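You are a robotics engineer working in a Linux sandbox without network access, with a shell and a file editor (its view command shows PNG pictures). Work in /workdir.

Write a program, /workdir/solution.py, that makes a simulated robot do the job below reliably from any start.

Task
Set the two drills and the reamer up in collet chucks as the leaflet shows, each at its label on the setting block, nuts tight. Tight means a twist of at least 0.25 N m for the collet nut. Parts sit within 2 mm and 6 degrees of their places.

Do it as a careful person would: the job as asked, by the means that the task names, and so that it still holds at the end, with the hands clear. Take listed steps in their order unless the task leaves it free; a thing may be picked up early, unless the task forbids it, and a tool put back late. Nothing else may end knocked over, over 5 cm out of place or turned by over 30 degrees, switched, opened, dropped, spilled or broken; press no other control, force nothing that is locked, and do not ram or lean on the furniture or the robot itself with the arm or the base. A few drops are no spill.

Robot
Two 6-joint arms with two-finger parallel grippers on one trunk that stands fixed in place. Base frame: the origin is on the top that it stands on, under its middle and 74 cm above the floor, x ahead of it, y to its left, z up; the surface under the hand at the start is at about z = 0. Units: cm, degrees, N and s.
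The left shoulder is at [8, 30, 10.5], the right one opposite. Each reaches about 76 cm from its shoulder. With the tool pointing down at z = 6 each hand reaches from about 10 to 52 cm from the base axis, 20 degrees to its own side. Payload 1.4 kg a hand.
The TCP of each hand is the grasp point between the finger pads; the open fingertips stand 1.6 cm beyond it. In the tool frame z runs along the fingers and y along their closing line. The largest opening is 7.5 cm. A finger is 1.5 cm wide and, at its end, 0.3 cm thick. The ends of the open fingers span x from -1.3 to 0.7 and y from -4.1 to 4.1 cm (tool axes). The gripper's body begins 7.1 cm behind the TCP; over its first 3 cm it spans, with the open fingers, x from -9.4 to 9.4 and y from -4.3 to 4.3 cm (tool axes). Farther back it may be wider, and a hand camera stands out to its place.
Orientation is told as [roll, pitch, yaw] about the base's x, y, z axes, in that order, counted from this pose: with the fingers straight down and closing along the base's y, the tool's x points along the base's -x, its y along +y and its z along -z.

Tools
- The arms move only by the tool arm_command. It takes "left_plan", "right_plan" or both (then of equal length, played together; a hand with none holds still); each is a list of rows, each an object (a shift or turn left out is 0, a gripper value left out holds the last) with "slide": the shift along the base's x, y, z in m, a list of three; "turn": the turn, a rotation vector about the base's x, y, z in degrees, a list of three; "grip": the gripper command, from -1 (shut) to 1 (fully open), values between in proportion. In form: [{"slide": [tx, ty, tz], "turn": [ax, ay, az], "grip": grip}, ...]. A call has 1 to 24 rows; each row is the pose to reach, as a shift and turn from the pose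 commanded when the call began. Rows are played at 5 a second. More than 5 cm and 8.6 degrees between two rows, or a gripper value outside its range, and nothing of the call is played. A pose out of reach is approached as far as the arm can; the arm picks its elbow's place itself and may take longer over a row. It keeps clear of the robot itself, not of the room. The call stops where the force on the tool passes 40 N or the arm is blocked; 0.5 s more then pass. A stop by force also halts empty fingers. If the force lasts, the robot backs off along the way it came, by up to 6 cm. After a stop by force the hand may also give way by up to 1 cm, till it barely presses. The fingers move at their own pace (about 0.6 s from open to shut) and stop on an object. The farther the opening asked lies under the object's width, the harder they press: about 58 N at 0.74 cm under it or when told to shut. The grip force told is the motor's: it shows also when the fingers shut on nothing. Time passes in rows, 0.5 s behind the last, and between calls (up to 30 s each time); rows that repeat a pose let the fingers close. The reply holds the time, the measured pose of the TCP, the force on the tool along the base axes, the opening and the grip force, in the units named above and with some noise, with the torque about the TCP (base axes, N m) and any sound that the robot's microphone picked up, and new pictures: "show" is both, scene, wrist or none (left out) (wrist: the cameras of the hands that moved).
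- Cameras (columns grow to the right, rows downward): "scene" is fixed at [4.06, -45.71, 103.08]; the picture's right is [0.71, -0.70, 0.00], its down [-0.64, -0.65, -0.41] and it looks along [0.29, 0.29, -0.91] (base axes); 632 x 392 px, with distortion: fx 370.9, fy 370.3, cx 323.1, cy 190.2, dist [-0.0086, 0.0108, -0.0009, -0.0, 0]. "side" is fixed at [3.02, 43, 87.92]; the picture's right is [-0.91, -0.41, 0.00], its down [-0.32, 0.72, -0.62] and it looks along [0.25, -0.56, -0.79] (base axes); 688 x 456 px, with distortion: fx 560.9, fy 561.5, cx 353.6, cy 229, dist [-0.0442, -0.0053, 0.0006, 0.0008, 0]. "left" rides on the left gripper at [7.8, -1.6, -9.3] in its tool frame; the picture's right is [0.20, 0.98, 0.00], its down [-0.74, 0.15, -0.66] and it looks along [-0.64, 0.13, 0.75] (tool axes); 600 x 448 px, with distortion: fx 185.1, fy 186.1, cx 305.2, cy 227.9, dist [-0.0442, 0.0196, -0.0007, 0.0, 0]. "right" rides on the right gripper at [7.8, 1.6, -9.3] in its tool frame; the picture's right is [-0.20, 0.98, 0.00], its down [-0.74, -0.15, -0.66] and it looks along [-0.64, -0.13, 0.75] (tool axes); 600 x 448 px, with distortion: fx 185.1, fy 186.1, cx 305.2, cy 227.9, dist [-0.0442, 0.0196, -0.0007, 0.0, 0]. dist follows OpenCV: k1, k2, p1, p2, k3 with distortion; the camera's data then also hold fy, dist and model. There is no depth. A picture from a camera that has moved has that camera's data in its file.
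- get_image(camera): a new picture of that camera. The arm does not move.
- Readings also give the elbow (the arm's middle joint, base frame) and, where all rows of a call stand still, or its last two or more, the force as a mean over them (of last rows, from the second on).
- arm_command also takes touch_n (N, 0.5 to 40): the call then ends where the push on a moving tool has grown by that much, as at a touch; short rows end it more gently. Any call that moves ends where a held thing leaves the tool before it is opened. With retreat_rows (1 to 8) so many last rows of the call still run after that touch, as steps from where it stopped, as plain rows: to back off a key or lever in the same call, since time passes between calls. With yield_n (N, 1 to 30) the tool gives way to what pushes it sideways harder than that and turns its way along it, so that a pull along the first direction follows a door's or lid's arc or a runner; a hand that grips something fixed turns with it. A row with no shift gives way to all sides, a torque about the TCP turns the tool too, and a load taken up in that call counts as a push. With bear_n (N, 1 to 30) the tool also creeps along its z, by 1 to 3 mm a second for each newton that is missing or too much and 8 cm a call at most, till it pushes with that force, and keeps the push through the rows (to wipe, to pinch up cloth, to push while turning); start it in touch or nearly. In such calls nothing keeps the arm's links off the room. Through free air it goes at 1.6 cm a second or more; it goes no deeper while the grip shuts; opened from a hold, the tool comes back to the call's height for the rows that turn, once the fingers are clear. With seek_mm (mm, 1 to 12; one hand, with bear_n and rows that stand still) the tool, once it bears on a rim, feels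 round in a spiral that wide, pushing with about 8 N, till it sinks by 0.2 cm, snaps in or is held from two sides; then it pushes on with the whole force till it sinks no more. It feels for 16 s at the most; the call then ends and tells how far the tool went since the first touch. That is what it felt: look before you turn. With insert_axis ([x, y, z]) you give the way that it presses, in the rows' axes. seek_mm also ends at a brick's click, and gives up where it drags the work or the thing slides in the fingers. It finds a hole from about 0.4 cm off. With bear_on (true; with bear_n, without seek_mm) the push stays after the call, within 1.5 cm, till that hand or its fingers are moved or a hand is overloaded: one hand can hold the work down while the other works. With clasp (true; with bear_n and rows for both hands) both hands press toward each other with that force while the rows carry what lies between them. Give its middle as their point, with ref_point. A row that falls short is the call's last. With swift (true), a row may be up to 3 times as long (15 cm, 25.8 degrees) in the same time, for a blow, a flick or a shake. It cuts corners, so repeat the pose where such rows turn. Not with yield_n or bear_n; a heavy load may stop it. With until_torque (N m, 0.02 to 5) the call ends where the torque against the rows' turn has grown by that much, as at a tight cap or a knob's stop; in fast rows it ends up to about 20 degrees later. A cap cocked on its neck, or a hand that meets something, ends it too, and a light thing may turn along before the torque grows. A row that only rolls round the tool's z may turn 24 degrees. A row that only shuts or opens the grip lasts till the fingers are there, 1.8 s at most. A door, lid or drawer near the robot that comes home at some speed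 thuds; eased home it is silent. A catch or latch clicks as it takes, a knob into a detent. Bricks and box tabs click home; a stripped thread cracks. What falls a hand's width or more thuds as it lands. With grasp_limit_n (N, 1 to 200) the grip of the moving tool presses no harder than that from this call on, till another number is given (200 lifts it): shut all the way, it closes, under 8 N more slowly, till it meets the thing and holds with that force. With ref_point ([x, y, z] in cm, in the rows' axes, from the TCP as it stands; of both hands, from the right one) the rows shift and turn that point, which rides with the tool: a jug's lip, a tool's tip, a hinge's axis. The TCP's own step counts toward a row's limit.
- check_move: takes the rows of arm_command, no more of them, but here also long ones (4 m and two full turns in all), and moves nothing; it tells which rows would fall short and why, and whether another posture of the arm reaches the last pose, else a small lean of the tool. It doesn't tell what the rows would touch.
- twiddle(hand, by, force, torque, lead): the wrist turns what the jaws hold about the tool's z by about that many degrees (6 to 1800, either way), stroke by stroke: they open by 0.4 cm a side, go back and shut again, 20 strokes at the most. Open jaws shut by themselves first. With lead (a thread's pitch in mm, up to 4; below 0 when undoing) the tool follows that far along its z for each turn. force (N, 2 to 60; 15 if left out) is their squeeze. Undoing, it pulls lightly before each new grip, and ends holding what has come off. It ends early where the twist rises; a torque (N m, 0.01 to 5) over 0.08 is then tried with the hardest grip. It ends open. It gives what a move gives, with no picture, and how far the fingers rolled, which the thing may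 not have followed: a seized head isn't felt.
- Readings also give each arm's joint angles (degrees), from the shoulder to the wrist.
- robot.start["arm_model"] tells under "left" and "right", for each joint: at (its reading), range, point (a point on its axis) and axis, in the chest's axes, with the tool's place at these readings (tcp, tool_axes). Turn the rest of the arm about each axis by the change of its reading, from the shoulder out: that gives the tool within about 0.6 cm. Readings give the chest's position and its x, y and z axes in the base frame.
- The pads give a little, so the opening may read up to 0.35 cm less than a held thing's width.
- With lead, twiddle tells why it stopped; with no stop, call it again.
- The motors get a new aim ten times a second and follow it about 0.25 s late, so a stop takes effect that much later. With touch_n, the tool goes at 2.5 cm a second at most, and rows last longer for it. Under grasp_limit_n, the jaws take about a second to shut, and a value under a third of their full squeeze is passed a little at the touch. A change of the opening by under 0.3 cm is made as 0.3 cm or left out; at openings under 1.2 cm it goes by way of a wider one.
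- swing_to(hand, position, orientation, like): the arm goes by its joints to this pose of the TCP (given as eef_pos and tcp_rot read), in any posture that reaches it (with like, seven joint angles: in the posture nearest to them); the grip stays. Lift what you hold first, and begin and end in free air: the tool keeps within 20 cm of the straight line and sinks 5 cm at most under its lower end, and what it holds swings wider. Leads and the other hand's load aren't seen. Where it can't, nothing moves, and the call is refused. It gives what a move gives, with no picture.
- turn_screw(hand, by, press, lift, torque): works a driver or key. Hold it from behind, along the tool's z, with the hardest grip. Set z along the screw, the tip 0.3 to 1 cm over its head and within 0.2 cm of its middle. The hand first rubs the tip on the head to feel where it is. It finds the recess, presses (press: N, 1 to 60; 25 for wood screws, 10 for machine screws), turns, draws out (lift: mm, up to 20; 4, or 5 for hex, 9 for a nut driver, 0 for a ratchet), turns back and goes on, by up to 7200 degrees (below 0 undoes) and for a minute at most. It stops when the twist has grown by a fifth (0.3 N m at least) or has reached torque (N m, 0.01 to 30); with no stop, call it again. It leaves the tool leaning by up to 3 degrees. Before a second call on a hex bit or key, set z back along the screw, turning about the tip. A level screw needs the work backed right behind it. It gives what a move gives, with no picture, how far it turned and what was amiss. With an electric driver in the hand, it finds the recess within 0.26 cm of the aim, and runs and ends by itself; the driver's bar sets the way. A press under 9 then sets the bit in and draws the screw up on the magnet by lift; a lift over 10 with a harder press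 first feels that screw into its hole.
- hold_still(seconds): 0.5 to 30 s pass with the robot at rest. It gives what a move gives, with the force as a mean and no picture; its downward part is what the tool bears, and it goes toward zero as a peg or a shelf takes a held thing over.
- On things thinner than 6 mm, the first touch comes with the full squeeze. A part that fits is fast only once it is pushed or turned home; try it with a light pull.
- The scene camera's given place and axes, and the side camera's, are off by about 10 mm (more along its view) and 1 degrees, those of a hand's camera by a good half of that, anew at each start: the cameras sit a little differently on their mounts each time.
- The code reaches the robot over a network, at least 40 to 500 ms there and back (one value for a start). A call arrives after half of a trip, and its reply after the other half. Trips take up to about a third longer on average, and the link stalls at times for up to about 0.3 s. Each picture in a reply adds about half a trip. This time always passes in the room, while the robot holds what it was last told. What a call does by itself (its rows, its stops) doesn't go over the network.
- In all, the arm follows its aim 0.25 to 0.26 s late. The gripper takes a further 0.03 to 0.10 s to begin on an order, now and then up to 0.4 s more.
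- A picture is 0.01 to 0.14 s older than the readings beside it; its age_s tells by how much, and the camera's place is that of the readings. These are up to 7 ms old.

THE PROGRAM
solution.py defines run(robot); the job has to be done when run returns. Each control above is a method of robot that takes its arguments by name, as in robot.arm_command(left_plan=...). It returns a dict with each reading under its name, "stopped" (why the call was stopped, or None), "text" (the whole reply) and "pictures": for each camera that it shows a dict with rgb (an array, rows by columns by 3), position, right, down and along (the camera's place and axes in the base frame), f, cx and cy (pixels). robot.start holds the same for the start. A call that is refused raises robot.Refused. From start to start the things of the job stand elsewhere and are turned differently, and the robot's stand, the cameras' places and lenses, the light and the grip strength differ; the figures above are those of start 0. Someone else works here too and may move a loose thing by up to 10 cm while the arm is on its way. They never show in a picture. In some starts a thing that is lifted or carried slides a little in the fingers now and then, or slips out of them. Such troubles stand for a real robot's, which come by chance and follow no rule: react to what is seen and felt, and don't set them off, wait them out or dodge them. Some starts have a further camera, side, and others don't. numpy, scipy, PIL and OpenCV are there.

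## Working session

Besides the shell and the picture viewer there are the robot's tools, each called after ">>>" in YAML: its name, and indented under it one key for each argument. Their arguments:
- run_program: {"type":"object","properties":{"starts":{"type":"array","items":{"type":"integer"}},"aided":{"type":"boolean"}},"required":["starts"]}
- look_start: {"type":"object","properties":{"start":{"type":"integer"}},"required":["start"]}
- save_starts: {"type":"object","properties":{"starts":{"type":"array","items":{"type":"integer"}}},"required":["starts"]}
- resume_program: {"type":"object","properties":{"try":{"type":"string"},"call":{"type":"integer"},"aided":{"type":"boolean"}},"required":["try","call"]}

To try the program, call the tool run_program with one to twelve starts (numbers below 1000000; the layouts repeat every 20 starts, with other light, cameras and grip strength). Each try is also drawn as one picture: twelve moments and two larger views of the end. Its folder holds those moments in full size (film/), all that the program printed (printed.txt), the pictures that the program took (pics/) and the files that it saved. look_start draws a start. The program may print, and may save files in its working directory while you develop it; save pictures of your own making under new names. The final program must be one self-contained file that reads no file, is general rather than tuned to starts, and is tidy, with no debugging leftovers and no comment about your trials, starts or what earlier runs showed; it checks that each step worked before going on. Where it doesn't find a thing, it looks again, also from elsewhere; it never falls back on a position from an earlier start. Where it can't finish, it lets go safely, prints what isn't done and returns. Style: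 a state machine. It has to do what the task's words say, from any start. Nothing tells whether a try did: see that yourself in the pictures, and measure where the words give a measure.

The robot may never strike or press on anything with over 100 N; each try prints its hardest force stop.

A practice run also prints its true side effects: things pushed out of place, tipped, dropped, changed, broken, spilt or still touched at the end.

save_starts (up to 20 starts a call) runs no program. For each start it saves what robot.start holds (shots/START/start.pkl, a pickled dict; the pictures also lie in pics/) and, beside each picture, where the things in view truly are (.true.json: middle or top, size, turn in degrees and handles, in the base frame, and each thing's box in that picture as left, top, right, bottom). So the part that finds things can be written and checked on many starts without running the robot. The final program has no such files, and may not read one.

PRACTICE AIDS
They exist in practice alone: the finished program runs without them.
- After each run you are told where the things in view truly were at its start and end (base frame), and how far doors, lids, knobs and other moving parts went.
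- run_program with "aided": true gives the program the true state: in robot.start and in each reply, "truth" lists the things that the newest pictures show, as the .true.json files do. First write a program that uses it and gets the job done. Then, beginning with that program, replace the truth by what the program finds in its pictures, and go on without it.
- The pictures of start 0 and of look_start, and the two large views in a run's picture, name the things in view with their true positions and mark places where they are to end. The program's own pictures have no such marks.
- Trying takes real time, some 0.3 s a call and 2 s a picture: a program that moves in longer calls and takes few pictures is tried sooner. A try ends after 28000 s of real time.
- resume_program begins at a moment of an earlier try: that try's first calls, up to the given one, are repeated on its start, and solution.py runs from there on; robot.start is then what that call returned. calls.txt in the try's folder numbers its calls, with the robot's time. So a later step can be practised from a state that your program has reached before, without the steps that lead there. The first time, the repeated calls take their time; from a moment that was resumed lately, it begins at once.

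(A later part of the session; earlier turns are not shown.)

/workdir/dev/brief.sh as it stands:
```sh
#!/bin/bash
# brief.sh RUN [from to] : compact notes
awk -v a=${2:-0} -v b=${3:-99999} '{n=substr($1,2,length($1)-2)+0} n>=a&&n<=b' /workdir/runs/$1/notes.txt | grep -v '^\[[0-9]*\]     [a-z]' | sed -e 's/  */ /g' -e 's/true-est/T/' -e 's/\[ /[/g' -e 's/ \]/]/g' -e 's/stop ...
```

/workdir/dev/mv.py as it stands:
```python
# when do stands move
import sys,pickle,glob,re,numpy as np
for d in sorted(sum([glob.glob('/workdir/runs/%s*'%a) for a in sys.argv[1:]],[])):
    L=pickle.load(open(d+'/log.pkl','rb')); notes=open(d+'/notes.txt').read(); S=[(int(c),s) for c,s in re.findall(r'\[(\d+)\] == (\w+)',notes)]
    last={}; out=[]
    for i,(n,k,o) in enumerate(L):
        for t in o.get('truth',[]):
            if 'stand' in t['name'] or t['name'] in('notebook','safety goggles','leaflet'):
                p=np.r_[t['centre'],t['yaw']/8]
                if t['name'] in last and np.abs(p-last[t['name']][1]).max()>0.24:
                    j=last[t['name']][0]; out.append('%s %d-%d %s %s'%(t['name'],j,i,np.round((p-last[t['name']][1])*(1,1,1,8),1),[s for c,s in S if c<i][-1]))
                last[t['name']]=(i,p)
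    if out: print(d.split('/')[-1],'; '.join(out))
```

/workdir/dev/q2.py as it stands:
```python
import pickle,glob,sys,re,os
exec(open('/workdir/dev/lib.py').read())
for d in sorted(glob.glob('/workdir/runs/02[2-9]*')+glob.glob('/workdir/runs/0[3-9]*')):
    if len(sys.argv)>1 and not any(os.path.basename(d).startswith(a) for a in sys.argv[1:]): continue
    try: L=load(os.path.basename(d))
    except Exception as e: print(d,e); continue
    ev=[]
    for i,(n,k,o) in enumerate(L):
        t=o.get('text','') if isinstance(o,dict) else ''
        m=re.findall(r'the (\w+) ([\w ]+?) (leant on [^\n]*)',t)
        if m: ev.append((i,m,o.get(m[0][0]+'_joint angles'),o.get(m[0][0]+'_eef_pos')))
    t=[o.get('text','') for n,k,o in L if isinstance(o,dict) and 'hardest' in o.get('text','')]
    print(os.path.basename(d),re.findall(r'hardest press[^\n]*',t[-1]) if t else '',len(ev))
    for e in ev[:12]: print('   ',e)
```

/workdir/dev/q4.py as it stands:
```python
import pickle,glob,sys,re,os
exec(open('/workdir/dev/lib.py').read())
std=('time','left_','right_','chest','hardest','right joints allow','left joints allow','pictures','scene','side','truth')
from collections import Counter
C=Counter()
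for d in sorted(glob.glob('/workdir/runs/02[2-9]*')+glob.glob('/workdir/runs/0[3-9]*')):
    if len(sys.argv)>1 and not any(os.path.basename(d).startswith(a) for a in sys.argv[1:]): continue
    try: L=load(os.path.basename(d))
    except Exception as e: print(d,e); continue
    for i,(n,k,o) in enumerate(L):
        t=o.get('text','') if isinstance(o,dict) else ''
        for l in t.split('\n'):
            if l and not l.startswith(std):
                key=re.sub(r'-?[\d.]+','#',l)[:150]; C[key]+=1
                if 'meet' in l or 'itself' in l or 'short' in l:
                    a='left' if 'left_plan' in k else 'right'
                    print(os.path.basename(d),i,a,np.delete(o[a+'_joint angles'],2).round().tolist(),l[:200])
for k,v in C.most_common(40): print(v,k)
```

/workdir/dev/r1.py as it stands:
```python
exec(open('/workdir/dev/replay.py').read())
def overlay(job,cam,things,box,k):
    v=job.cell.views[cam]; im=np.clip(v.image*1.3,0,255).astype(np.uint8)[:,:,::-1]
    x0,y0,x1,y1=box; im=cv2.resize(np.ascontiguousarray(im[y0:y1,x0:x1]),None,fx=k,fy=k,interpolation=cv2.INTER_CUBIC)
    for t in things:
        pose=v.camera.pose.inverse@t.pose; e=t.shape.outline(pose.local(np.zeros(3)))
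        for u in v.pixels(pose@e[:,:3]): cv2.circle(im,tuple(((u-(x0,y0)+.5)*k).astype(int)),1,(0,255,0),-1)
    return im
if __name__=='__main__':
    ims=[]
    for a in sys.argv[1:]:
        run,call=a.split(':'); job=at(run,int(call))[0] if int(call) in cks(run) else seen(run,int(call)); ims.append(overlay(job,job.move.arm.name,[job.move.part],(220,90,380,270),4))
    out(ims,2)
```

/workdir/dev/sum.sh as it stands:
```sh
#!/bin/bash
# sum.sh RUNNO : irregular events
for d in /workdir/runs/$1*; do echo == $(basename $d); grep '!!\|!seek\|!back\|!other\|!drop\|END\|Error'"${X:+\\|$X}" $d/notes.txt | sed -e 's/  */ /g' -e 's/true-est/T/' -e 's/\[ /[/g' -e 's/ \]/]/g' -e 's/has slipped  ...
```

>>> run_program:
  starts: [310,311,312,313,314,315,316,317,318,319]
  aided: true

```text
start 310: the program ran to its end; ended at 843 s after 295 calls; force stops 0; side effects: none; picture: runs/032_start310/film.png
truly, at the start (base frame, cm): collet chuck middle [47.8, 14.6, 4.5], turned -59.0 degrees; large collet middle [30.9, -43.8, 1.8], turned 23.0 degrees; spot drill middle [38.6, -52.4, 5.7], turned -104.0 degrees; collet chuck middle [39.0, 12.0, 5.1], turned -90.0 degrees; small collet middle [25.6, -47.6, 1.8], turned 14.0 degrees; twist drill middle [41.8, -40.4, 5.7], turned -104.0 degrees; collet chuck middle [41.2, -5.6, 4.5], turned 50.0 degrees; medium collet middle [23.3, -40.3, 1.8], turned 94.0 degrees; reamer middle [40.2, -46.4, 5.7], turned -104.0 degrees; collet nut middle [14.7, 23.7, 1.3], turned 142.0 degrees; collet nut middle [23.6, 3.6, 1.3], turned 82.0 degrees; collet nut middle [21.2, -3.9, 1.3], turned 50.0 degrees; drill stand middle [37.3, -45.6, 1.7], turned -104.0 degrees; chuck stand middle [39.0, 12.0, 2.3], turned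 -90.0 degrees; safety goggles middle [64.0, 35.0, 3.7], turned -70.0 degrees; leaflet middle [61.8, -20.0, 13.3], turned -94.0 degrees
truly, at the end (base frame, cm): collet chuck middle [31.0, -9.5, 5.3], turned -92.0 degrees; large collet middle [31.0, -9.5, 9.2], turned 75.0 degrees; spot drill middle [31.0, -9.5, 11.7], turned -35.0 degrees; collet chuck middle [31.0, -18.0, 5.3], turned -92.0 degrees; small collet middle [31.0, -18.0, 9.2], turned 86.0 degrees; twist drill middle [31.0, -18.0, 11.7], turned -62.0 degrees; collet chuck middle [31.0, -26.5, 5.3], turned -92.0 degrees; medium collet middle [31.0, -26.5, 9.2], turned 148.0 degrees; reamer middle [31.0, -26.5, 11.7], turned -66.0 degrees; collet nut middle [31.0, -9.5, 10.0], turned -58.0 degrees; collet nut middle [31.0, -26.5, 10.0], turned 10.0 degrees; collet nut middle [31.0, -18.0, 10.0], turned 15.0 degrees; drill stand middle [37.3, -45.6, 1.7], turned -104.0 degrees

start 311: the program ran to its end; ended at 856 s after 296 calls; force stops 0; side effects: none; picture: runs/032_start311/film.png
truly, at the start (base frame, cm): collet chuck middle [42.5, 20.5, 5.1], turned -86.0 degrees; spot drill middle [42.2, -47.9, 5.7], turned -75.0 degrees; collet chuck middle [26.0, 5.5, 4.5], turned 25.0 degrees; small collet middle [21.3, -56.6, 1.8], turned -89.0 degrees; twist drill middle [38.9, -36.0, 5.7], turned -75.0 degrees; collet chuck middle [41.8, -11.4, 4.5], turned 145.0 degrees; reamer middle [40.5, -41.9, 5.7], turned -75.0 degrees; collet nut middle [29.9, 14.4, 1.3], turned 66.0 degrees; collet nut middle [12.6, 2.1, 1.3], turned 8.0 degrees; collet nut middle [21.3, -12.0, 1.3], turned 91.0 degrees; drill stand middle [37.7, -42.7, 1.7], turned -75.0 degrees; chuck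 stand middle [43.1, 12.8, 2.3], turned -86.0 degrees; safety goggles middle [64.0, 35.0, 3.7], turned -70.0 degrees; leaflet middle [63.2, -17.5, 13.3], turned -84.0 degrees
truly, at the end (base frame, cm): collet chuck middle [31.0, -9.5, 5.3], turned -92.0 degrees; large collet middle [31.0, -9.5, 9.2], turned 98.0 degrees; spot drill middle [31.0, -9.5, 11.7], turned -10.0 degrees; collet chuck middle [31.0, -18.0, 5.3], turned -92.0 degrees; small collet middle [31.0, -18.0, 9.2], turned -2.0 degrees; twist drill middle [31.0, -18.0, 11.7], turned -32.0 degrees; collet chuck middle [31.0, -26.5, 5.3], turned 88.0 degrees; medium collet middle [31.0, -26.5, 9.2], turned -161.0 degrees; reamer middle [31.0, -26.5, 11.7], turned -11.0 degrees; collet nut middle [31.0, -18.0, 10.0], turned 1.0 degrees; collet nut middle [31.0, -26.5, 10.0], turned -98.0 degrees; collet nut middle [31.0, -9.5, 10.0], turned 104.0 degrees; drill stand middle [37.7, -42.7, 1.7], turned -75.0 degrees
lift: the reamer has slid through the fingers and stayed in its hole

start 312: the program ran to its end; ended at 934 s after 314 calls; force stops 0; side effects: none; picture: runs/032_start312/film.png
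truly, at the start (base frame, cm): collet chuck middle [44.0, 26.5, 4.5], turned -89.0 degrees; large collet middle [25.1, -51.2, 1.8], turned 70.0 degrees; spot drill middle [45.0, -44.2, 5.7], turned -52.0 degrees; collet chuck middle [54.5, 12.0, 4.5], turned 126.0 degrees; small collet middle [30.5, -58.5, 1.8], turned -47.0 degrees; twist drill middle [37.4, -34.4, 5.7], turned -52.0 degrees; collet chuck middle [44.2, -11.0, 4.5], turned -173.0 degrees; medium collet middle [19.3, -42.2, 1.8], turned -51.0 degrees; reamer middle [41.2, -39.3, 5.7], turned -52.0 degrees; collet nut middle [23.2, 24.0, 1.3], turned 21.0 degrees; collet nut middle [18.8, 12.6, 1.3], turned -149.0 degrees; collet nut middle [20.7, -3.7, 1.3], turned 114.0 degrees; drill stand middle [38.8, -41.1, 1.7], turned -52.0 degrees; chuck stand middle [39.0, 12.0, 2.3], turned -90.0 degrees; leaflet middle [62.3, -25.7, 13.3], turned -95.0 degrees; safety goggles middle [64.0, 35.0, 3.7], turned -70.0 degrees
truly, at the end (base frame, cm): collet chuck middle [31.0, -18.0, 5.3], turned -92.0 degrees; large collet middle [31.0, -9.5, 9.2], turned 156.0 degrees; spot drill middle [31.0, -9.5, 11.7], turned 5.0 degrees; collet chuck middle [31.0, -9.5, 5.3], turned 88.0 degrees; small collet middle [31.0, -18.0, 9.2], turned 26.0 degrees; twist drill middle [31.0, -18.0, 11.7], turned -27.0 degrees; collet chuck middle [31.0, -26.5, 5.3], turned 88.0 degrees; medium collet middle [31.0, -26.5, 9.2], turned 27.0 degrees; reamer middle [31.0, -26.5, 11.7], turned -12.0 degrees; collet nut middle [31.0, -9.5, 10.0], turned -50.0 degrees; collet nut middle [31.0, -26.5, 10.0], turned 127.0 degrees; collet nut middle [31.0, -18.0, 10.0], turned 86.0 degrees; drill stand middle [38.8, -41.1, 1.7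], turned -52.0 degrees

start 313: the program ran to its end; ended at 1107 s after 370 calls; force stops 0; side effects: none; picture: runs/032_start313/film.png
truly, at the start (base frame, cm): collet chuck middle [53.8, 11.2, 2.1], turned 90.0 degrees; large collet middle [35.7, -44.9, 2.2], turned -112.0 degrees; spot drill middle [38.9, -53.0, 5.7], turned -112.0 degrees; collet chuck middle [35.6, 5.6, 5.0], turned -96.0 degrees; small collet middle [24.6, -50.4, 1.8], turned 42.0 degrees; twist drill middle [43.6, -41.5, 5.7], turned -112.0 degrees; collet chuck middle [39.5, -3.7, 5.1], turned -96.0 degrees; medium collet middle [19.4, -47.4, 1.8], turned -124.0 degrees; reamer middle [41.2, -47.2, 5.7], turned -112.0 degrees; collet nut middle [20.2, 24.1, 1.3], turned -101.0 degrees; collet nut middle [27.0, 22.1, 1.3], turned 32.0 degrees; collet nut middle [21.9, 10.4, 1.3], turned -166.0 degrees; drill stand middle [38.4, -46.1, 1.7], turned -112.0 degrees; safety goggles middle [64.0, 35.0, 3.7], turned -70.0 degrees; chuck stand middle [40.3, 4.0, 2.3], turned -96.0 degrees; notebook middle [61.0, -68.0, 0.7], turned -102.0 degrees
truly, at the end (base frame, cm): collet chuck middle [31.0, -9.5, 5.3], turned 88.0 degrees; large collet middle [31.0, -9.5, 9.2], turned -50.0 degrees; spot drill middle [31.0, -9.5, 11.7], turned -49.0 degrees; collet chuck middle [31.0, -18.0, 5.3], turned 88.0 degrees; small collet middle [31.0, -18.0, 9.2], turned 105.0 degrees; twist drill middle [31.0, -18.0, 11.7], turned -74.0 degrees; collet chuck middle [31.0, -26.5, 5.3], turned -92.0 degrees; medium collet middle [31.0, -26.6, 9.2], turned -64.0 degrees; reamer middle [31.0, -26.6, 11.7], turned -65.0 degrees; collet nut middle [31.0, -18.0, 10.0], turned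 180.0 degrees; collet nut middle [31.0, -9.5, 10.0], turned -22.0 degrees; collet nut middle [31.0, -26.5, 10.0], turned -4.0 degrees; drill stand middle [38.4, -46.1, 1.7], turned -112.0 degrees
approach: the chuck is not where it was
carry: the chuck has slipped out of the fingers

start 314: the program ran to its end; ended at 835 s after 298 calls; force stops 0; side effects: none; picture: runs/032_start314/film.png
truly, at the start (base frame, cm): collet chuck middle [27.9, 42.4, 4.5], turned -114.0 degrees; large collet middle [31.0, -36.8, 1.8], turned -175.0 degrees; spot drill middle [41.8, -38.8, 5.7], turned -72.0 degrees; collet chuck middle [40.5, 24.8, 5.1], turned -113.0 degrees; small collet middle [24.3, -37.7, 1.8], turned 79.0 degrees; twist drill middle [37.9, -27.0, 5.7], turned -72.0 degrees; collet chuck middle [40.4, 7.8, 5.1], turned -106.0 degrees; medium collet middle [22.9, -26.7, 1.8], turned 23.0 degrees; reamer middle [39.9, -32.9, 5.7], turned -72.0 degrees; collet nut middle [22.4, 33.7, 1.3], turned -160.0 degrees; collet nut middle [26.2, 20.9, 1.3], turned 155.0 degrees; collet nut middle [7.3, 7.9, 1.3], turned -157.0 degrees; drill stand middle [37.0, -33.8, 1.7], turned -72.0 degrees; chuck stand middle [42.5, 15.3, 2.3], turned -106.0 degrees; safety goggles middle [64.0, 45.0, 3.7], turned -70.0 degrees; leaflet middle [64.7, -16.5, 13.3], turned -88.0 degrees
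truly, at the end (base frame, cm): collet chuck middle [31.0, -8.0, 5.3], turned 88.0 degrees; large collet middle [31.0, 0.5, 9.2], turned -144.0 degrees; spot drill middle [31.0, 0.5, 11.7], turned -11.0 degrees; collet chuck middle [31.0, 0.5, 5.3], turned -92.0 degrees; small collet middle [31.0, -7.9, 9.2], turned 147.0 degrees; twist drill middle [31.0, -7.9, 11.7], turned -34.0 degrees; collet chuck middle [31.0, -16.5, 5.3], turned -92.0 degrees; medium collet middle [31.0, -16.5, 9.2], turned 58.0 degrees; reamer middle [31.0, -16.5, 11.7], turned -49.0 degrees; collet nut middle [31.0, -8.0, 10.0], turned 79.0 degrees; collet nut middle [31.0, -16.5, 10.0], turned 100.0 degrees; collet nut middle [31.0, 0.5, 10.0], turned -105.0 degrees; drill stand middle [37.0, -33.8, 1.7], turned -72.0 degrees

start 315: the program ran to its end; ended at 1225 s after 374 calls; force stops 0; side effects: none; picture: runs/032_start315/film.png
truly, at the start (base frame, cm): collet chuck middle [26.6, 30.9, 4.5], turned 26.0 degrees; large collet middle [19.9, -43.9, 1.8], turned -131.0 degrees; spot drill middle [44.9, -50.7, 5.7], turned -81.0 degrees; collet chuck middle [52.2, 9.1, 2.4], turned 76.0 degrees; small collet middle [26.8, -53.7, 1.8], turned 107.0 degrees; twist drill middle [43.0, -38.4, 5.7], turned -81.0 degrees; collet chuck middle [37.8, -1.0, 5.0], turned 22.0 degrees; medium collet middle [20.2, -34.5, 1.8], turned 126.0 degrees; reamer middle [43.9, -44.5, 5.7], turned -81.0 degrees; collet nut middle [19.0, 24.0, 1.3], turned 10.0 degrees; collet nut middle [15.9, 4.4, 1.3], turned -139.0 degrees; collet nut middle [19.4, -5.7, 1.3], turned -90.0 degrees; drill stand middle [41.0, -45.0, 1.7], turned -81.0 degrees; chuck stand middle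 [42.3, 10.6, 2.3], turned -102.0 degrees; safety goggles middle [64.0, 35.0, 3.7], turned -70.0 degrees; leaflet middle [65.7, -11.1, 13.3], turned -93.0 degrees
truly, at the end (base frame, cm): collet chuck middle [31.0, -18.0, 5.3], turned -92.0 degrees; large collet middle [31.0, -9.5, 9.2], turned -22.0 degrees; spot drill middle [31.0, -9.5, 11.7], turned -17.0 degrees; collet chuck middle [31.0, -9.5, 5.3], turned 88.0 degrees; small collet middle [31.0, -18.0, 9.2], turned -168.0 degrees; twist drill middle [31.0, -18.0, 11.7], turned -46.0 degrees; collet chuck middle [31.0, -26.5, 5.3], turned -92.0 degrees; medium collet middle [31.0, -26.5, 9.2], turned -149.0 degrees; reamer middle [31.0, -26.5, 11.7], turned -50.0 degrees; collet nut middle [31.0, -9.5, 10.0], turned -40.0 degrees; collet nut middle [31.0, -26.5, 10.0], turned 141.0 degrees; collet nut middle [31.0, -18.0, 10.0], turned -161.0 degrees; drill stand middle [41.0, -45.0, 1.7], turned -81.0 degrees
approach: the nut is not where it was

start 316: the program ran to its end; ended at 900 s after 313 calls; force stops 0; side effects: none; picture: runs/032_start316/film.png
truly, at the start (base frame, cm): collet chuck middle [36.7, 40.2, 4.5], turned 177.0 degrees; large collet middle [23.3, -35.3, 1.8], turned -62.0 degrees; spot drill middle [46.4, -39.9, 5.7], turned -79.0 degrees; collet chuck middle [49.5, 20.6, 4.5], turned -163.0 degrees; small collet middle [23.4, -44.0, 1.8], turned -139.0 degrees; twist drill middle [44.1, -27.7, 5.7], turned -79.0 degrees; collet chuck middle [44.9, 8.5, 4.5], turned -180.0 degrees; medium collet middle [21.1, -24.6, 1.8], turned 116.0 degrees; reamer middle [45.2, -33.8, 5.7], turned -79.0 degrees; collet nut middle [29.3, 29.9, 1.3], turned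 -89.0 degrees; collet nut middle [18.1, 15.3, 1.3], turned -144.0 degrees; collet nut middle [15.8, 6.0, 1.3], turned -117.0 degrees; chuck stand middle [39.0, 22.0, 2.3], turned -90.0 degrees; drill stand middle [42.3, -34.4, 1.7], turned -79.0 degrees; leaflet middle [62.6, -16.7, 13.3], turned -94.0 degrees; safety goggles middle [64.0, 45.0, 3.7], turned -70.0 degrees
truly, at the end (base frame, cm): collet chuck middle [31.0, -16.5, 5.3], turned 88.0 degrees; large collet middle [31.0, 0.5, 9.2], turned 38.0 degrees; spot drill middle [31.0, 0.5, 11.7], turned -31.0 degrees; collet chuck middle [31.0, 0.5, 5.3], turned 88.0 degrees; small collet middle [31.0, -8.0, 9.2], turned -53.0 degrees; twist drill middle [31.0, -8.0, 11.7], turned -36.0 degrees; collet chuck middle [31.0, -8.0, 5.3], turned 88.0 degrees; reamer middle [31.0, -16.5, 11.7], turned -49.0 degrees; collet nut middle [31.0, 0.5, 10.0], turned -156.0 degrees; collet nut middle [31.0, -8.0, 10.0], turned 177.0 degrees; collet nut middle [31.0, -16.5, 10.0], turned 177.0 degrees; drill stand middle [42.3, -34.4, 1.7], turned -79.0 degrees; chuck stand middle [39.0, 22.0, 2.3], turned -90.0 degrees

start 317: the program ran to its end; ended at 990 s after 318 calls; force stops 0; side effects: none; picture: runs/032_start317/film.png
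truly, at the start (base frame, cm): collet chuck middle [46.4, 17.8, 4.5], turned 122.0 degrees; large collet middle [25.4, -48.0, 1.1], turned -138.0 degrees; spot drill middle [35.0, -56.8, 5.7], turned -101.0 degrees; collet chuck middle [46.8, 9.3, 4.5], turned -90.0 degrees; small collet middle [16.0, -62.0, 1.8], turned -72.0 degrees; twist drill middle [37.5, -44.6, 5.7], turned -101.0 degrees; collet chuck middle [41.1, -4.9, 4.5], turned 176.0 degrees; medium collet middle [22.0, -37.7, 1.8], turned 63.0 degrees; reamer middle [36.2, -50.7, 5.7], turned -101.0 degrees; collet nut middle [22.9, 23.4, 1.3], turned -62.0 degrees; collet nut middle [13.9, 3.8, 1.3], turned 63.0 degrees; collet nut middle [9.5, -6.5, 1.3], turned -79.0 degrees; drill stand middle [33.3, -50.1, 1.7], turned -101.0 degrees; safety goggles middle [59.0, 35.0, 3.7], turned -70.0 degrees; chuck stand middle [34.0, 12.0, 2.3], turned -90.0 degrees; leaflet middle [56.1, -19.0, 13.3], turned -87.0 degrees
truly, at the end (base frame, cm): collet chuck middle [26.0, -18.0, 5.3], turned 88.0 degrees; large collet middle [26.0, -9.5, 9.2], turned -10.0 degrees; spot drill middle [26.0, -9.5, 11.7], turned -15.0 degrees; collet chuck middle [26.0, -9.5, 5.3], turned -92.0 degrees; small collet middle [26.0, -18.0, 9.2], turned 21.0 degrees; twist drill middle [26.0, -18.0, 11.7], turned -44.0 degrees; collet chuck middle [26.0, -26.5, 5.3], turned 88.0 degrees; medium collet middle [26.0, -26.5, 9.2], turned 58.0 degrees; reamer middle [26.0, -26.5, 11.7], turned -61.0 degrees; collet nut middle [26.0, -9.5, 10.0], turned -160.0 degrees; collet nut middle [26.0, -26.5, 10.0], turned -23.0 degrees; collet nut middle [26.0, -18.0, 10.0], turned -140.0 degrees; drill stand middle [33.3, -50.1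, 1.7], turned -101.0 degrees
approach: the small collet is not where it was

start 318: the program ran to its end; ended at 1338 s after 467 calls; force stops 0; side effects: none; picture: runs/032_start318/film.png
truly, at the start (base frame, cm): collet chuck middle [52.4, 17.4, 4.5], turned -114.0 degrees; large collet middle [11.8, -50.3, 1.8], turned -144.0 degrees; spot drill middle [46.6, -47.7, 5.7], turned -62.0 degrees; collet chuck middle [38.1, 14.9, 5.1], turned -92.0 degrees; small collet middle [28.6, -57.5, 1.8], turned 14.0 degrees; twist drill middle [40.8, -36.7, 5.7], turned -62.0 degrees; collet chuck middle [42.5, 4.2, 5.0], turned -126.0 degrees; medium collet middle [16.2, -27.0, 1.8], turned -14.0 degrees; reamer middle [43.7, -42.2, 5.7], turned -62.0 degrees; collet nut middle [28.5, 24.1, 1.3], turned 18.0 degrees; collet nut middle [18.0, 11.2, 1.3], turned 106.0 degrees; collet nut middle [18.4, -11.9, 1.3], turned -28.0 degrees; drill stand middle [41.1, -43.6, 1.7], turned -62.0 degrees; chuck stand middle [38.1, 14.9, 2.3], turned -92.0 degrees; safety goggles middle [64.0, 35.0, 3.7], turned -70.0 degrees; leaflet middle [64.3, -18.9, 13.3], turned -84.0 degrees
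truly, at the end (base frame, cm): collet chuck middle [31.0, -9.5, 5.3], turned -92.0 degrees; large collet middle [31.0, -9.4, 9.2], turned -73.0 degrees; spot drill middle [31.0, -9.5, 11.7], turned -8.0 degrees; collet chuck middle [31.0, -26.5, 5.3], turned -92.0 degrees; small collet middle [31.0, -18.0, 9.2], turned 88.0 degrees; twist drill middle [31.0, -18.0, 11.7], turned -22.0 degrees; collet chuck middle [31.0, -18.0, 5.3], turned -92.0 degrees; reamer middle [31.0, -26.5, 11.7], turned -73.0 degrees; collet nut middle [31.0, -9.5, 10.0], turned -45.0 degrees; collet nut middle [31.0, -26.5, 10.0], turned 22.0 degrees; collet nut middle [31.0, -18.0, 10.0], turned -54.0 degrees; drill stand middle [41.2, -43.3, 1.7], turned -62.0 degrees; chuck stand middle [38.0, 14.8, 2.3], turned -92.0 degrees
carry: the chuck has slipped out of the fingers
lift: the medium collet has slipped out of the fingers
carry: the medium collet has slipped out of the fingers
approach: no free way for the right arm
carry: the medium collet has slipped out of the fingers
carry: the large collet has slipped out of the fingers
grasp: the reamer is not between the fingers

start 319: the program ran to its end; ended at 1075 s after 353 calls; force stops 0; side effects: none; picture: runs/032_start319/film.png
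truly, at the start (base frame, cm): collet chuck middle [39.2, 22.0, 4.5], turned 21.0 degrees; large collet middle [40.5, -46.1, 2.2], turned -82.0 degrees; spot drill middle [47.3, -51.5, 5.7], turned -82.0 degrees; collet chuck middle [39.6, 1.0, 5.1], turned -67.0 degrees; small collet middle [16.4, -46.2, 1.8], turned 14.0 degrees; twist drill middle [45.6, -39.2, 5.7], turned -82.0 degrees; collet chuck middle [42.7, -6.2, 5.1], turned -67.0 degrees; medium collet middle [19.2, -29.5, 1.8], turned -157.0 degrees; reamer middle [46.5, -45.3, 5.7], turned -82.0 degrees; collet nut middle [17.1, 24.7, 1.3], turned -53.0 degrees; collet nut middle [26.5, 15.2, 1.3], turned 106.0 degrees; collet nut middle [16.6, -8.1, 1.3], turned -111.0 degrees; drill stand middle [43.5, -45.7, 1.7], turned -82.0 degrees; safety goggles middle [64.0, 35.0, 3.7], turned -70.0 degrees; chuck stand middle [39.6, 1.0, 2.3], turned -67.0 degrees; leaflet middle [64.8, -26.3, 13.3], turned -95.0 degrees
truly, at the end (base frame, cm): collet chuck middle [31.0, -9.5, 5.3], turned -92.0 degrees; large collet middle [31.0, -9.4, 9.2], turned 44.0 degrees; spot drill middle [31.0, -9.4, 11.7], turned -26.0 degrees; collet chuck middle [31.0, -18.0, 5.3], turned -92.0 degrees; small collet middle [31.0, -18.0, 9.2], turned 116.0 degrees; twist drill middle [31.0, -18.0, 11.7], turned -43.0 degrees; collet chuck middle [31.0, -26.5, 5.3], turned -92.0 degrees; medium collet middle [31.0, -26.5, 9.2], turned -108.0 degrees; reamer middle [31.0, -26.6, 11.7], turned -55.0 degrees; collet nut middle [31.0, -9.5, 10.0], turned -172.0 degrees; collet nut middle [31.0, -18.0, 10.0], turned 49.0 degrees; collet nut middle [31.0, -26.5, 10.0], turned 161.0 degrees; drill stand middle [43.5, -45.7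, 1.7], turned -82.0 degrees
lift: the large collet has slipped out of the fingers
approach: the nut is not where it was
```

```bash
cd /workdir; dev/sum.sh 032; python3 dev/q2.py 032; python3 dev/q4.py 032; grep -c CRASH runs/032*/notes.txt | grep -v ':0'; python3 dev/mv.py 032
```

```text
== 032_start310
[295] END t=843 cpu=50 rss=373
== 032_start311
[94] !! lift: the reamer has slid through the fingers and stayed in its hole
[296] END t=856 cpu=64 rss=460
== 032_start312
[314] END t=934 cpu=53 rss=381
== 032_start313
[27] !! approach: the chuck is not where it was
[47] !! carry: the chuck SLIP
[370] END t=1107 cpu=119 rss=384
== 032_start314
[298] END t=835 cpu=52 rss=380
== 032_start315
[288] !! approach: the nut is not where it was
[374] END t=1225 cpu=154 rss=494
== 032_start316
[28] !back chuck [29.76 -15.49 9.72] yaw -91.6 tilt 4.0 T [0.64 -0.31 -0.12] yaw 88.0 tilt 2
[313] END t=900 cpu=52 rss=379
== 032_start317
[30] !other seat 0 True
[65] !! approach: the small collet is not where it was
[318] END t=990 cpu=67 rss=413
== 032_start318
[17] !! carry: the chuck SLIP
[47] !other seat 0 True
[98] !! lift: the medium collet SLIP
[117] !! carry: the medium collet SLIP
[126] !! approach: no free way for the right arm
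[134] !! carry: the medium collet SLIP
[178] !! carry: the large collet SLIP
[214] !! grasp: the reamer is not between the fingers
[309] !back nut [30.66 -26.23 18.74] yaw -64.1 tilt 1.0 T [0.14 -0.27 -0.14] yaw 43.0 tilt 0
[369] !back nut [30.66 -17.76 18.71] yaw -8.0 tilt 0.4 T [0.14 -0.24 -0.21] yaw -35.0 tilt 0
[467] END t=1338 cpu=253 rss=370
== 032_start319
[91] !! lift: the large collet SLIP
[198] !! approach: the nut is not where it was
[353] END t=1075 cpu=69 rss=378
032_start310  0
032_start311  0
032_start312  0
032_start313  0
032_start314  0
032_start315  0
032_start316  0
032_start317  0
032_start318  0
032_start319  0
032_start310 16 right [12.0, -1.0, 92.0, 88.0, 105.0, 82.0] right hand out of reach, approached as far as the arm can: row 23 (row 23: joint 4 at its end (1 is at the shoulder); short by 0.5 cm and 3.0 degrees)
032_start315 239 right [6.0, 4.0, 104.0, 70.0, 89.0, 9.0] right hand out of reach, approached as far as the arm can: row 1 (row 1: the arm can't take that pose from this posture; short by 0.0 cm and 3.0 degrees)
032_start316 69 left [-63.0, -12.0, 100.0, 88.0, 90.0, 6.0] left hand out of reach, approached as far as the arm can: row 1 (row 1: joint 4 at its end (1 is at the shoulder); short by 0.8 cm and 3.0 degrees)
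032_start316 129 left [-64.0, -12.0, 100.0, 88.0, 90.0, 7.0] left hand out of reach, approached as far as the arm can: row 1 (row 1: joint 4 at its end (1 is at the shoulder); short by 0.3 cm and 0.0 degrees)
323 taken
50 stopped in row # (right hand): the force on the tool changed by as much as was asked; the commanded pose now lies on the row's line, as far along as t
28 stopped in row # (right hand): the torque grew by the amount asked; the commanded pose is now the measured one
13 stopped in row # (left hand): the force on the tool changed by as much as was asked; the commanded pose now lies on the row's line, as far along as th
5 stopped in row # (right hand): the held thing left the tool; the commanded pose is now the measured one
2 stopped in row # (left hand): the held thing left the tool; the commanded pose is now the measured one
2 stopped in row # (left hand): the torque grew by the amount asked; the commanded pose is now the measured one
2 left hand out of reach, approached as far as the arm can: row # (row #: joint # at its end (# is at the shoulder); short by # cm and # degrees)
1 right hand out of reach, approached as far as the arm can: row # (row #: joint # at its end (# is at the shoulder); short by # cm and # degrees)
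1 right hand out of reach, approached as far as the arm can: row # (row #: the arm can't take that pose from this posture; short by # cm and # degrees)
1 heard: thud
032_start318 drill stand 213-214 [0.1 0.3 0.  0. ] GRASP
```

```bash
cd /workdir; W=160 dev/brief.sh 032_start311 86 104; echo; W=160 dev/brief.sh 032_start318 205 228; echo; W=160 dev/brief.sh 032_start318 300 322; python3 dev/mos.py 032_start311 3 1 90 93 94
```

```text
[86] play p [30.42 -9.81 11.91] w 2.45 F [0.3 -1.8 -0.2] T [-0.03 0.01 -0.01]
[86] load [0.05 0.54 0.27] 1.81 F [0.3 -1.8 -0.2] w 2.45
[86] == RELEASE t=247
[87] grip p [30.49 -9.75 11.87] w 4.55 F [-0.58 -0.34 -0.24] T [0.01 0. 0.]
[88] track r large collet [30.6 -9.73 9.25] yaw -88.0 tilt 0.3 T [0.4 0.23 -0.05] yaw 100.0 tilt 0 sup 0.80 len 178 off 0.9
[88] == CHOOSE t=250
[88] plan right reamer [40.06 -42.23 5.53] yaw -0.0 tilt 0.1 T [0.44 0.33 0.17] yaw -75.0 tilt 0 -> 2 pitch 15 tilt 15
[88] == APPROACH t=250
[89] track r reamer [40.2 -42.27 5.53] yaw -0.0 tilt 1.6 T [0.3 0.37 0.17] yaw -75.0 tilt 0 sup 0.64 len 104 off 0.9
[89] resemblance reamer 0.12
[89] == GRASP t=254
[90] track r reamer [40.22 -42.28 5.54] yaw -0.0 tilt 1.6 T [0.28 0.38 0.16] yaw -75.0 tilt 0 sup 0.57 len 124 off 0.5
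[90] resemblance reamer 0
[91] play p [40.2 -42.25 7.17] w 2.94 F [0.08 -0.09 0.35] T [0. 0.01 0.]
[92] grip p [40.17 -42.21 7.1] w 0.88 F [0.52 -0.12 1.21] T [0.02 0. 0.04]
[92] == LIFT t=259
[94] stopped: row 2 (right hand): the force on the tool changed by as much as was asked; the 
[94] play p [40.13 -42.14 11.44] w 0.88 F [-1.1 -0.1 -0.9] T [0.02 0. 0.]
[94] !! lift: the reamer has slid through the fingers and stayed in its hole
[94] == RECOVER t=262
[95] grip p [40.2 -42.2 11.47] w 2.06 F [-1.11 0.32 -0.46] T [-0.01 0. 0.]
[96] == CHOOSE t=265
[96] plan right reamer [40.19 -42.26 5.53] yaw -0.0 tilt 1.6 T [0.31 0.36 0.17] yaw -80.0 tilt 0 -> 2 pitch 15 tilt 14
[96] == APPROACH t=265
[97] track r reamer [40.08 -42.35 5.53] yaw -0.1 tilt 1.5 T [0.42 0.45 0.17] yaw -80.0 tilt 0 sup 0.79 len 104 off 0.8
[97] resemblance reamer 0.0
[97] == GRASP t=268
[98] track r reamer [39.93 -42. 5.53] yaw -0.1 tilt 1.3 T [0.57 0.1 0.17] yaw -80.0 tilt 0 sup 0.70 len 133 off 0.5
[98] resemblance reamer 0.0
[99] play p [39.95 -42.1 7.2] w 2.97 F [-0.48 0.38 0.67] T [0.01 0.02 0.02]
[100] grip p [39.9 -42.09 7.15] w 0.88 F [0.63 -0.51 2.3] T [-0.03 0.01 0.02]
[100] == LIFT t=274
[101] == CARRY t=275
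[104] watch [-7.22 23.34 9.04]

[205] grip p [30.34 -9.32 11.32] w 4.59 F [-0.66 -0.06 0.44] T [-0.04 0.04 0.03]
[206] track r large collet [30.82 -9.04 9.21] yaw -90.3 tilt 1.5 T [0.18 -0.46 -0.01] yaw -70.0 tilt 0 sup 0.70 len 99 off 0.5
[208] track l large collet [30.8 -9.06 9.2] yaw -90.3 tilt 1.4 T [0.2 -0.44 -0.] yaw -70.0 tilt 0 sup 0.48 len 97 off 0.2
[208] == CHOOSE t=590
[208] plan right reamer [43.91 -41.67 5.55] yaw 0.2 tilt 0.1 T [-0.21 -0.53 0.15] yaw -62.0 tilt 0 -> 2 pitch 25 tilt 25
[208] == APPROACH t=590
[211] track r reamer [44.04 -41.77 5.56] yaw 0.2 tilt 1.7 T [-0.34 -0.43 0.14] yaw -62.0 tilt 0 sup 0.49 len 125 off 1.0
[211] resemblance reamer 0
[211] == GRASP t=601
[212] track r reamer [45.94 -41.81 5.59] yaw 0.2 tilt 2.0 T [-2.24 -0.39 0.11] yaw -62.0 tilt 0 sup 0.70 len 143 off 2.4
[212] resemblance reamer 0
[213] play p [45.94 -41.82 7.32] w 2.94 F [-1.56 0.28 -0.2] T [0.01 -0.02 0.04]
[214] grip p [45.92 -41.97 7.24] w 0.37 F [0.48 -0.63 0.83] T [0.02 0.06 0.05]
[214] !! grasp: the reamer is not between the fingers
[214] == RECOVER t=607
[217] grip p [45.86 -42.29 7.23] w 1.57 F [-1.1 0.01 -0.4] T [-0.01 0.02 0.03]
[220] hints [array([39.2 , -50.6 , 2.55]), array([36.2 , -45.2 , 2.55]), array([33.2 , -39.2 , 2.54]), array([46.4, -51.8, 1.]), array([50. , -45.8, 1.])]
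[220] == SEARCH t=616
[220] == INSPECT t=616
[221] peer [50. -45.8 1.] from [42.29 -30.1 16.31]
[222] peer [50. -45.8 1.] from [36.94 -44.44 20.48]
[222] examine [50. -45.8 1.] 2 -0.28 reamer [47. -43.7 3.91] tilt 90
[223] peer [47. -43.7 3.91] from [26.14 -42.21 14.2]
[224] peer [47. -43.7 3.91] from [30.31 -56.03 14.22]
[224] examine [47. -43.7 3.91] 4 0.45 reamer [44. -41.6 8.56] tilt 0
[224] accept reamer [43.95 -41.7 5.56] yaw 0.0 tilt 0.5 T [-0.05 -0.3 0.14] yaw -65.0 tilt 0 0.0
[224] == SEARCH t=642
[224] == CHOOSE t=642
[224] plan right reamer [43.95 -41.7 5.56] yaw 0.0 tilt 0.5 T [-0.05 -0.3 0.14] yaw -65.0 tilt 0 -> 2 pitch 25 tilt 25
[224] == APPROACH t=642
[225] track r reamer [43.96 -41.71 5.57] yaw 0.0 tilt 0.5 T [-0.06 -0.29 0.13] yaw -65.0 tilt 0 sup 0.57 len 119 off 0.4
[225] resemblance reamer 0.09
[225] == GRASP t=660
[226] track r reamer [43.96 -41.72 5.57] yaw 0.0 tilt 0.5 T [-0.06 -0.28 0.13] yaw -65.0 tilt 0 sup 0.51 len 143 off 0.7
[226] resemblance reamer 0.09
[227] play p [44.13 -41.62 7.21] w 3.02 F [-0.14 -0.15 0.81] T [0.02 -0.02 -0.04]
[228] grip p [44.14 -41.54 7.16] w 0.88 F [0.49 -0.43 1.33] T [0.01 0. 0.]
[228] == LIFT t=665

[300] track r nut [31.07 -25.98 19.86] yaw -64.3 tilt 0.4 T [-0.17 -0.32 0.14] yaw 42.0 tilt 1 sup 0.81 len 173 off 0.9
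[300] == INSERT t=810
[302] load [0.07 7.98 0.36] F [1.05 0.4 -0.13] w 4.01
[303] stopped: row 22 (right hand): the force on the tool changed by as much as was asked; the
[303] play p [30.82 -26.11 11.93] w 3.99 F [-1.2 -0.6 -0.3] T [-0.03 -0.11 0.]
[303] load [0.24 0.39 0.33] 7.21 F [-1.2 -0.6 -0.3] w 3.99
[304] stopped: row 3 (right hand): the force on the tool changed by as much as was asked; the 
[304] play p [30.85 -26.1 11.88] w 3.99 F [-1.1 0.1 1.2] T [-0.03 0.11 -0.03]
[304] load [0.24 0.39 0.65] 7.21 F [-1.1 0.1 1.2] w 3.99
[307] watch [-7.4 20.67 10.87]
[309] track r nut [31.01 -26.17 18.48] yaw -64.1 tilt 0.4 T [-0.21 -0.33 0.12] yaw 43.0 tilt 0 sup 0.76 len 189 off 1.1
[309] track l nut [30.66 -26.23 18.74] yaw -64.1 tilt 1.0 T [0.14 -0.27 -0.14] yaw 43.0 tilt 0 sup 0.73 len 30 off 2.9
[309] !back nut [30.66 -26.23 18.74] yaw -64.1 tilt 1.0 T [0.14 -0.27 -0.14] yaw 43.0 tilt 0
[315] load [0.06 7.99 0.31] F [0.82 -0.22 -0.65] w 3.99
[316] play p [30.94 -26.06 18.78] w 3.99 F [0.8 0.2 -0.9] T [0.01 0.02 0.03]
[317] load [0.03 6.92 0.4] 0.68 F [0.8 0.2 -0.9] w 3.99
[317] == RELEASE t=837
[318] grip p [30.9 -26.04 18.81] w 6.19 F [0.64 0.01 0.37] T [0.05 0.02 0.]
[319] track r nut [31.24 -26.16 10.29] yaw -89.3 tilt 1.8 T [-0.24 -0.34 0.31] yaw 44.0 tilt 0 sup 0.50 len 182 off 1.5
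[321] track l nut [30.96 -26.31 10.7] yaw -89.3 tilt 0.8 T [0.04 -0.19 -0.1] yaw 44.0 tilt 0 sup 0.66 len 145 off 2.1
[321] == CHOOSE t=844
[321] == TIGHTEN t=844Traceback (most recent call last):
  File "/workdir/dev/mos.py", line 27, in <module>
    p=[v for (j,c),v in P.items() if j==i and (cam is None or c==cam)][0]
      ~~~~~~~~~~~~~~~~~~~~~~~~~~~~~~~~~~~~~~~~~~~~~~~~~~~~~~~~~~~~~~~~^^^
IndexError: list index out of range
```

View /workdir/v/o.png

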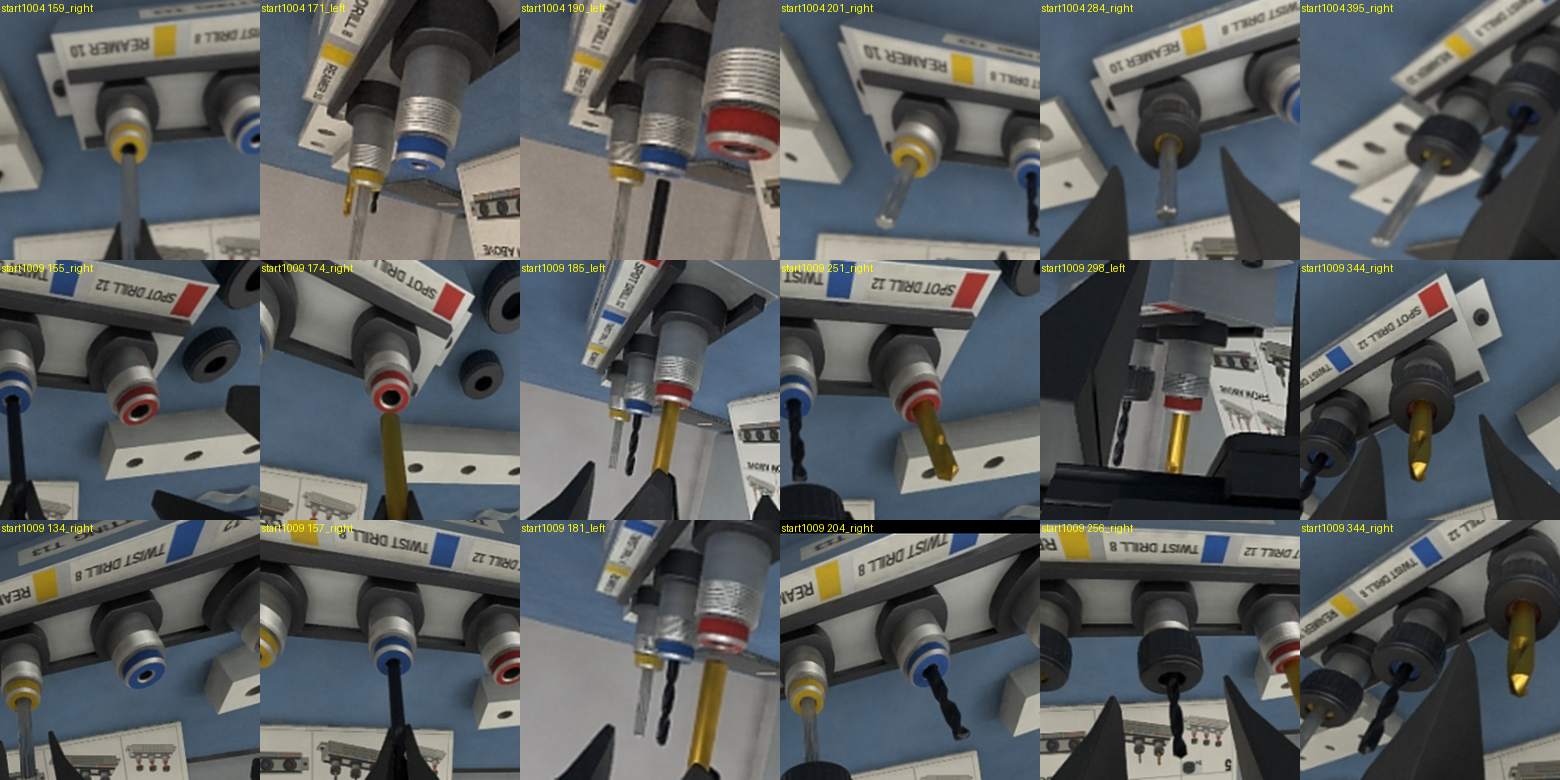

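```bash
cd /workdir; python3 dev/mos.py 032_start311 2 1.3 90 93 && cp v/o.png v/a.png; python3 dev/r1.py 2>&1 | tail -1; cat src/70_chart.py
```

```text
ValueError: max() iterable argument is empty
# ---------------------------------------------------------------- keeping track of things

class Part(Thing):
    """A chuck, collet, tool or nut."""

    def __init__(self, kalman, kind):
        super().__init__(kalman, kind.name, kind.shape, Pose(), np.zeros(6))
        self.kind = kind
        self.hold = None       # how the fingers have it
        self.station = None    # the label at which it has been set in
        self.turned = 0.0      # how far a nut has been screwed on
        self.tight = False
        self.right_way = 0.0   # the evidence that it is believed the right way round

    @property
    def spins(self):
        """The turns about its axis that a picture from afar does not tell apart."""
        return [Pose(R=about(Z, spin)) for spin in ((0, 26, -26, 52, -52, 78, -78) if self.shape is CHUCK else (0,))]


@dataclass
class Seat:
    """Where a part is to be set down: in the block, in a chuck, or for a while on the bench."""
    placement: Pose
    entry: float = 0.5
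    spins: tuple = tuple(range(0, 360, 15))
    carrier: Thing = None
    station: int = None
    settled: Pose = None    # on the bench: how the part ends when it is let go

    def pose(self, spin=0, lift=0.0):
        pose = self.carrier.pose @ self.placement if self.carrier else self.placement
        return Pose(pose.p + Z * lift, pose.R @ about(Z, spin))

    @property
    def place(self):
        return self.pose().p

    def misfit(self, part):
        """How far a part is beside the seat, how far above it, and how much it leans."""
        seat, pose = self.pose(), part.pose
        return apart(pose.p, seat.p), (pose.p - seat.p)[2], angle(pose.axis, seat.axis)

    def holds(self, part):
        aside, above, lean = self.misfit(part)
        return aside < 0.7 and abs(above) < (1.2 if part.shape in TOOLS else 0.4) and lean < 7


class Chart:
    """The block, the stands and the parts, as far as they have been found."""

    def __init__(self, cell):
        self.cell = cell
        self.fixed, self.overviews = {}, []
        self.parts = [Part(cell.kalman, kind) for step in STEPS for kind in step]

    @property
    def block(self):
        return self.fixed.get(BLOCK)

    @property
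    def stands(self):
        return [self.fixed[shape] for shape in (TOOL_STAND, CHUCK_STAND) if shape in self.fixed]

    @property
    def loose(self):
        return [part for part in self.parts if part.station is None and part in self.cell.things]

    @property
    def missing(self):
        return [part for part in self.parts if part not in self.cell.things]

    @property
    def slack_nuts(self):
        return [part for part in self.parts if part.kind is NUT_KIND and part.station is not None and not part.tight]

    def stack(self, station):
        """The parts set in at a label, from the chuck upward."""
        return [part for part in self.parts if part.station == station and station is not None]

    def seats(self, kind):
        """The empty seats that are ready for a part of this kind."""
        seats = []
        for station in range(3):
            stack = self.stack(station)
            if self.block and len(stack) < len(STEPS) and STEPS[len(stack)][station] is kind:
                socket = Pose(((station - 1) * SOCKET_PITCH, 0, BLOCK_TOP - SHANK))
                seats.append(Seat(Pose(Z * kind.seat), kind.entry, carrier=stack[0], station=station) if stack else
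                             Seat(socket, kind.entry, (0, 180), self.block, station))
        return sorted(seats, key=lambda seat: seat.place[1])

    def perches(self, kind):
        """Where a chuck can wait in an empty socket, turned so that its flange rests on the rails."""
        rise, spins = BLOCK.RAIL_TOP - BLOCK_TOP, tuple(spin for spin in Seat.spins if spin % 180)
        return [Seat(seat.placement.shifted(Z * rise), seat.entry - rise, spins, self.block)
                for seat in self.seats(kind) if kind is CHUCK_KIND]

    def berths(self, kind):
        """Every place where a part of this kind may stand in something."""
        return self.holes(kind.shape) + self.seats(kind) + self.perches(kind)

    def vacant(self, seats, but=None):
        return [seat for seat in seats
                if all(apart(part.pose.p, seat.place) > 2 for part in self.loose if part is not but)]

    def holes(self, shape):
        """Where a part of this shape may stand in a stand."""
        stand = self.fixed.get(CHUCK_STAND if shape is CHUCK else TOOL_STAND)
        holes = CHUCK_HOLES if shape is CHUCK else TOOL_HOLES if shape in TOOLS else COLLET_HOLES
        return [Seat(Pose(hole), carrier=stand) for hole in holes] if stand and shape is not NUT else []

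    def ground(self, points):
        """The height of whatever stands on the bench at these points."""
        heights = np.zeros(len(points))
        for thing in self.cell.things:
            for solid in thing.shape.solids if thing.shape not in (LEAFLET, WALL) else ():
                heights = np.maximum(heights, Solid(thing.pose @ solid.corners).tops(points * (1, 1, 0)))
        return heights

    def at_rest(self, shape, pose):
        """Whether a shape lies or stands level, on the bench or on something flat."""
        lowest, ground = (pose @ shape.corners)[:, 2].min(), self.ground((pose @ shape.centre)[None])[0]
        level = abs(pose.axis[2] - nearest_rest(shape, pose.R).pose.axis[2]) < 0.03
        return level and min(lowest, abs(lowest - ground)) < 0.3

    def handy(self, places, radius):
        """Which places lie within a radius of the block and on this side of the wall."""
        walls = [thing.pose.local(places)[..., 1] < -1 for thing in self.cell.things if thing.shape is WALL]
        return np.all([apart(places, self.block.centre) < radius, *walls], 0)

    def admit(self, part, pose):
        """Enter a part at a found pose; an upright one stands in a hole or on the bench."""
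        shape, upright = part.shape, pose.axis[2] > 0.99
        self.cell.things = [thing for thing in self.cell.things if thing is not part]
        lean = vec(1, 1, 0) * (2 if shape is CHUCK or shape in TOOLS else 0.2)
        berth = min((berth for berth in self.berths(part.kind) if apart(berth.place, pose.p) < 1.6),
                    key=lambda berth: norm(berth.place - pose.p), default=None)
        if upright and berth:
            R = berth.carrier.pose.R.T @ pose.R
            part.put(Pose(berth.placement.p, R), doubt(shape, R, (0.12, 0.12, 0.03), lean, 12, Z), berth.carrier)
        elif upright and pose.p[2] < 0.5:
            part.put(Pose(pose.p * (1, 1, 0), pose.R), doubt(shape, pose.R, (0.5, 0.5, 0.03), lean, 12))
        else:
            rise, tilt = (0.15 if shape is CHUCK else 0.06, 2) if self.at_rest(shape, pose) else (0.4, 8)
            part.put(pose, doubt(shape, pose.R, (0.5, 0.5, rise), (tilt, tilt, 8), 12))
        self.cell.things.append(part)

    def settle(self, part, seat):
        """Enter a part as standing in a seat; a perched chuck keeps its spin."""
        placement = seat.placement
        if seat.station is None:
            R = seat.carrier.pose.R.T @ part.pose.R
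            placement = Pose(placement.p, turning(R[:, 2], Z) @ R)
        part.put(placement, doubt(part.shape, placement.R, (0.08, 0.08, 0.03), 0.5, 2), seat.carrier)
        part.station = seat.station

    def seated(self, part):
        """Whether a part is found standing in one of its seats, as which it is then entered."""
        for seat in self.seats(part.kind) + self.perches(part.kind):
            if seat.holds(part):
                self.settle(part, seat)
                return True
        return False

    def forget(self, thing):
        if thing in self.cell.things:
            self.cell.things.remove(thing)
        if thing in self.parts:
            thing.put(thing.pose, np.zeros(6))
            thing.station, thing.turned, thing.tight, thing.right_way = None, 0.0, False, 0.0
        else:
            del self.fixed[thing.shape]

    def bearings(self, view):
        """Correct the camera's place by the fingers and by the large things in its picture."""
        for arm in self.cell.arms:
            if view.camera is arm.camera:
                self.cell.measure(view, arm.hand, 0.55)
        if self.block:
            slant = angle(view.eye - self.block.centre, Z)
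            self.cell.measure(view, self.block, np.interp(slant, (58, 66), (0.55, 0.44)))
        for stand in sorted(self.stands, key=lambda stand: norm(stand.centre - view.eye)):
            self.cell.measure(view, stand, 0.55)
        view.posture = self.cell.posture
        return view

    def look(self, arm):
        return self.bearings(self.cell.picture(arm.name))

    def resemblance(self, view, part):
        """How well the colours in a picture agree with a part's believed place; a tool may mirror any colour."""
        score = likeness([Sight(self.cell, view, [part])], part.shape, part.pose.R, part.pose.p[None])[0]
        return max(score, 0) if part.shape in TOOLS else score

    def read_ends(self, view, part):
        """Turn the belief about a nut or a lying tool round if the pictures so far show it the other way."""
        if part.shape is NUT or part.shape in TOOLS and part.pose.axis[2] < 0.95:
            part.right_way += (knurling if part.shape is NUT else fluting)(self.cell, view, part)
            if part.right_way < -0.2:
                self.admit(part, part.pose @ Pose(2 * part.shape.centre, about(X, 180)))
                part.right_way *= -1

    def recognise(self, view, part, lenience):
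        """Whether a close picture shows a loose part at about its place, which it then corrects."""
        leeway = doubt(part.shape, part.pose.R, (0.8, 0.8, 0.05), (2, 2, 6), 8)
        fit = self.cell.track(view, part, leeway, 0.3 - lenience / 3, part.spins)
        if not fit or fit.support + self.resemblance(view, part) < part.kind.least + 0.1 - lenience:
            return False
        self.read_ends(view, part)
        return True
```

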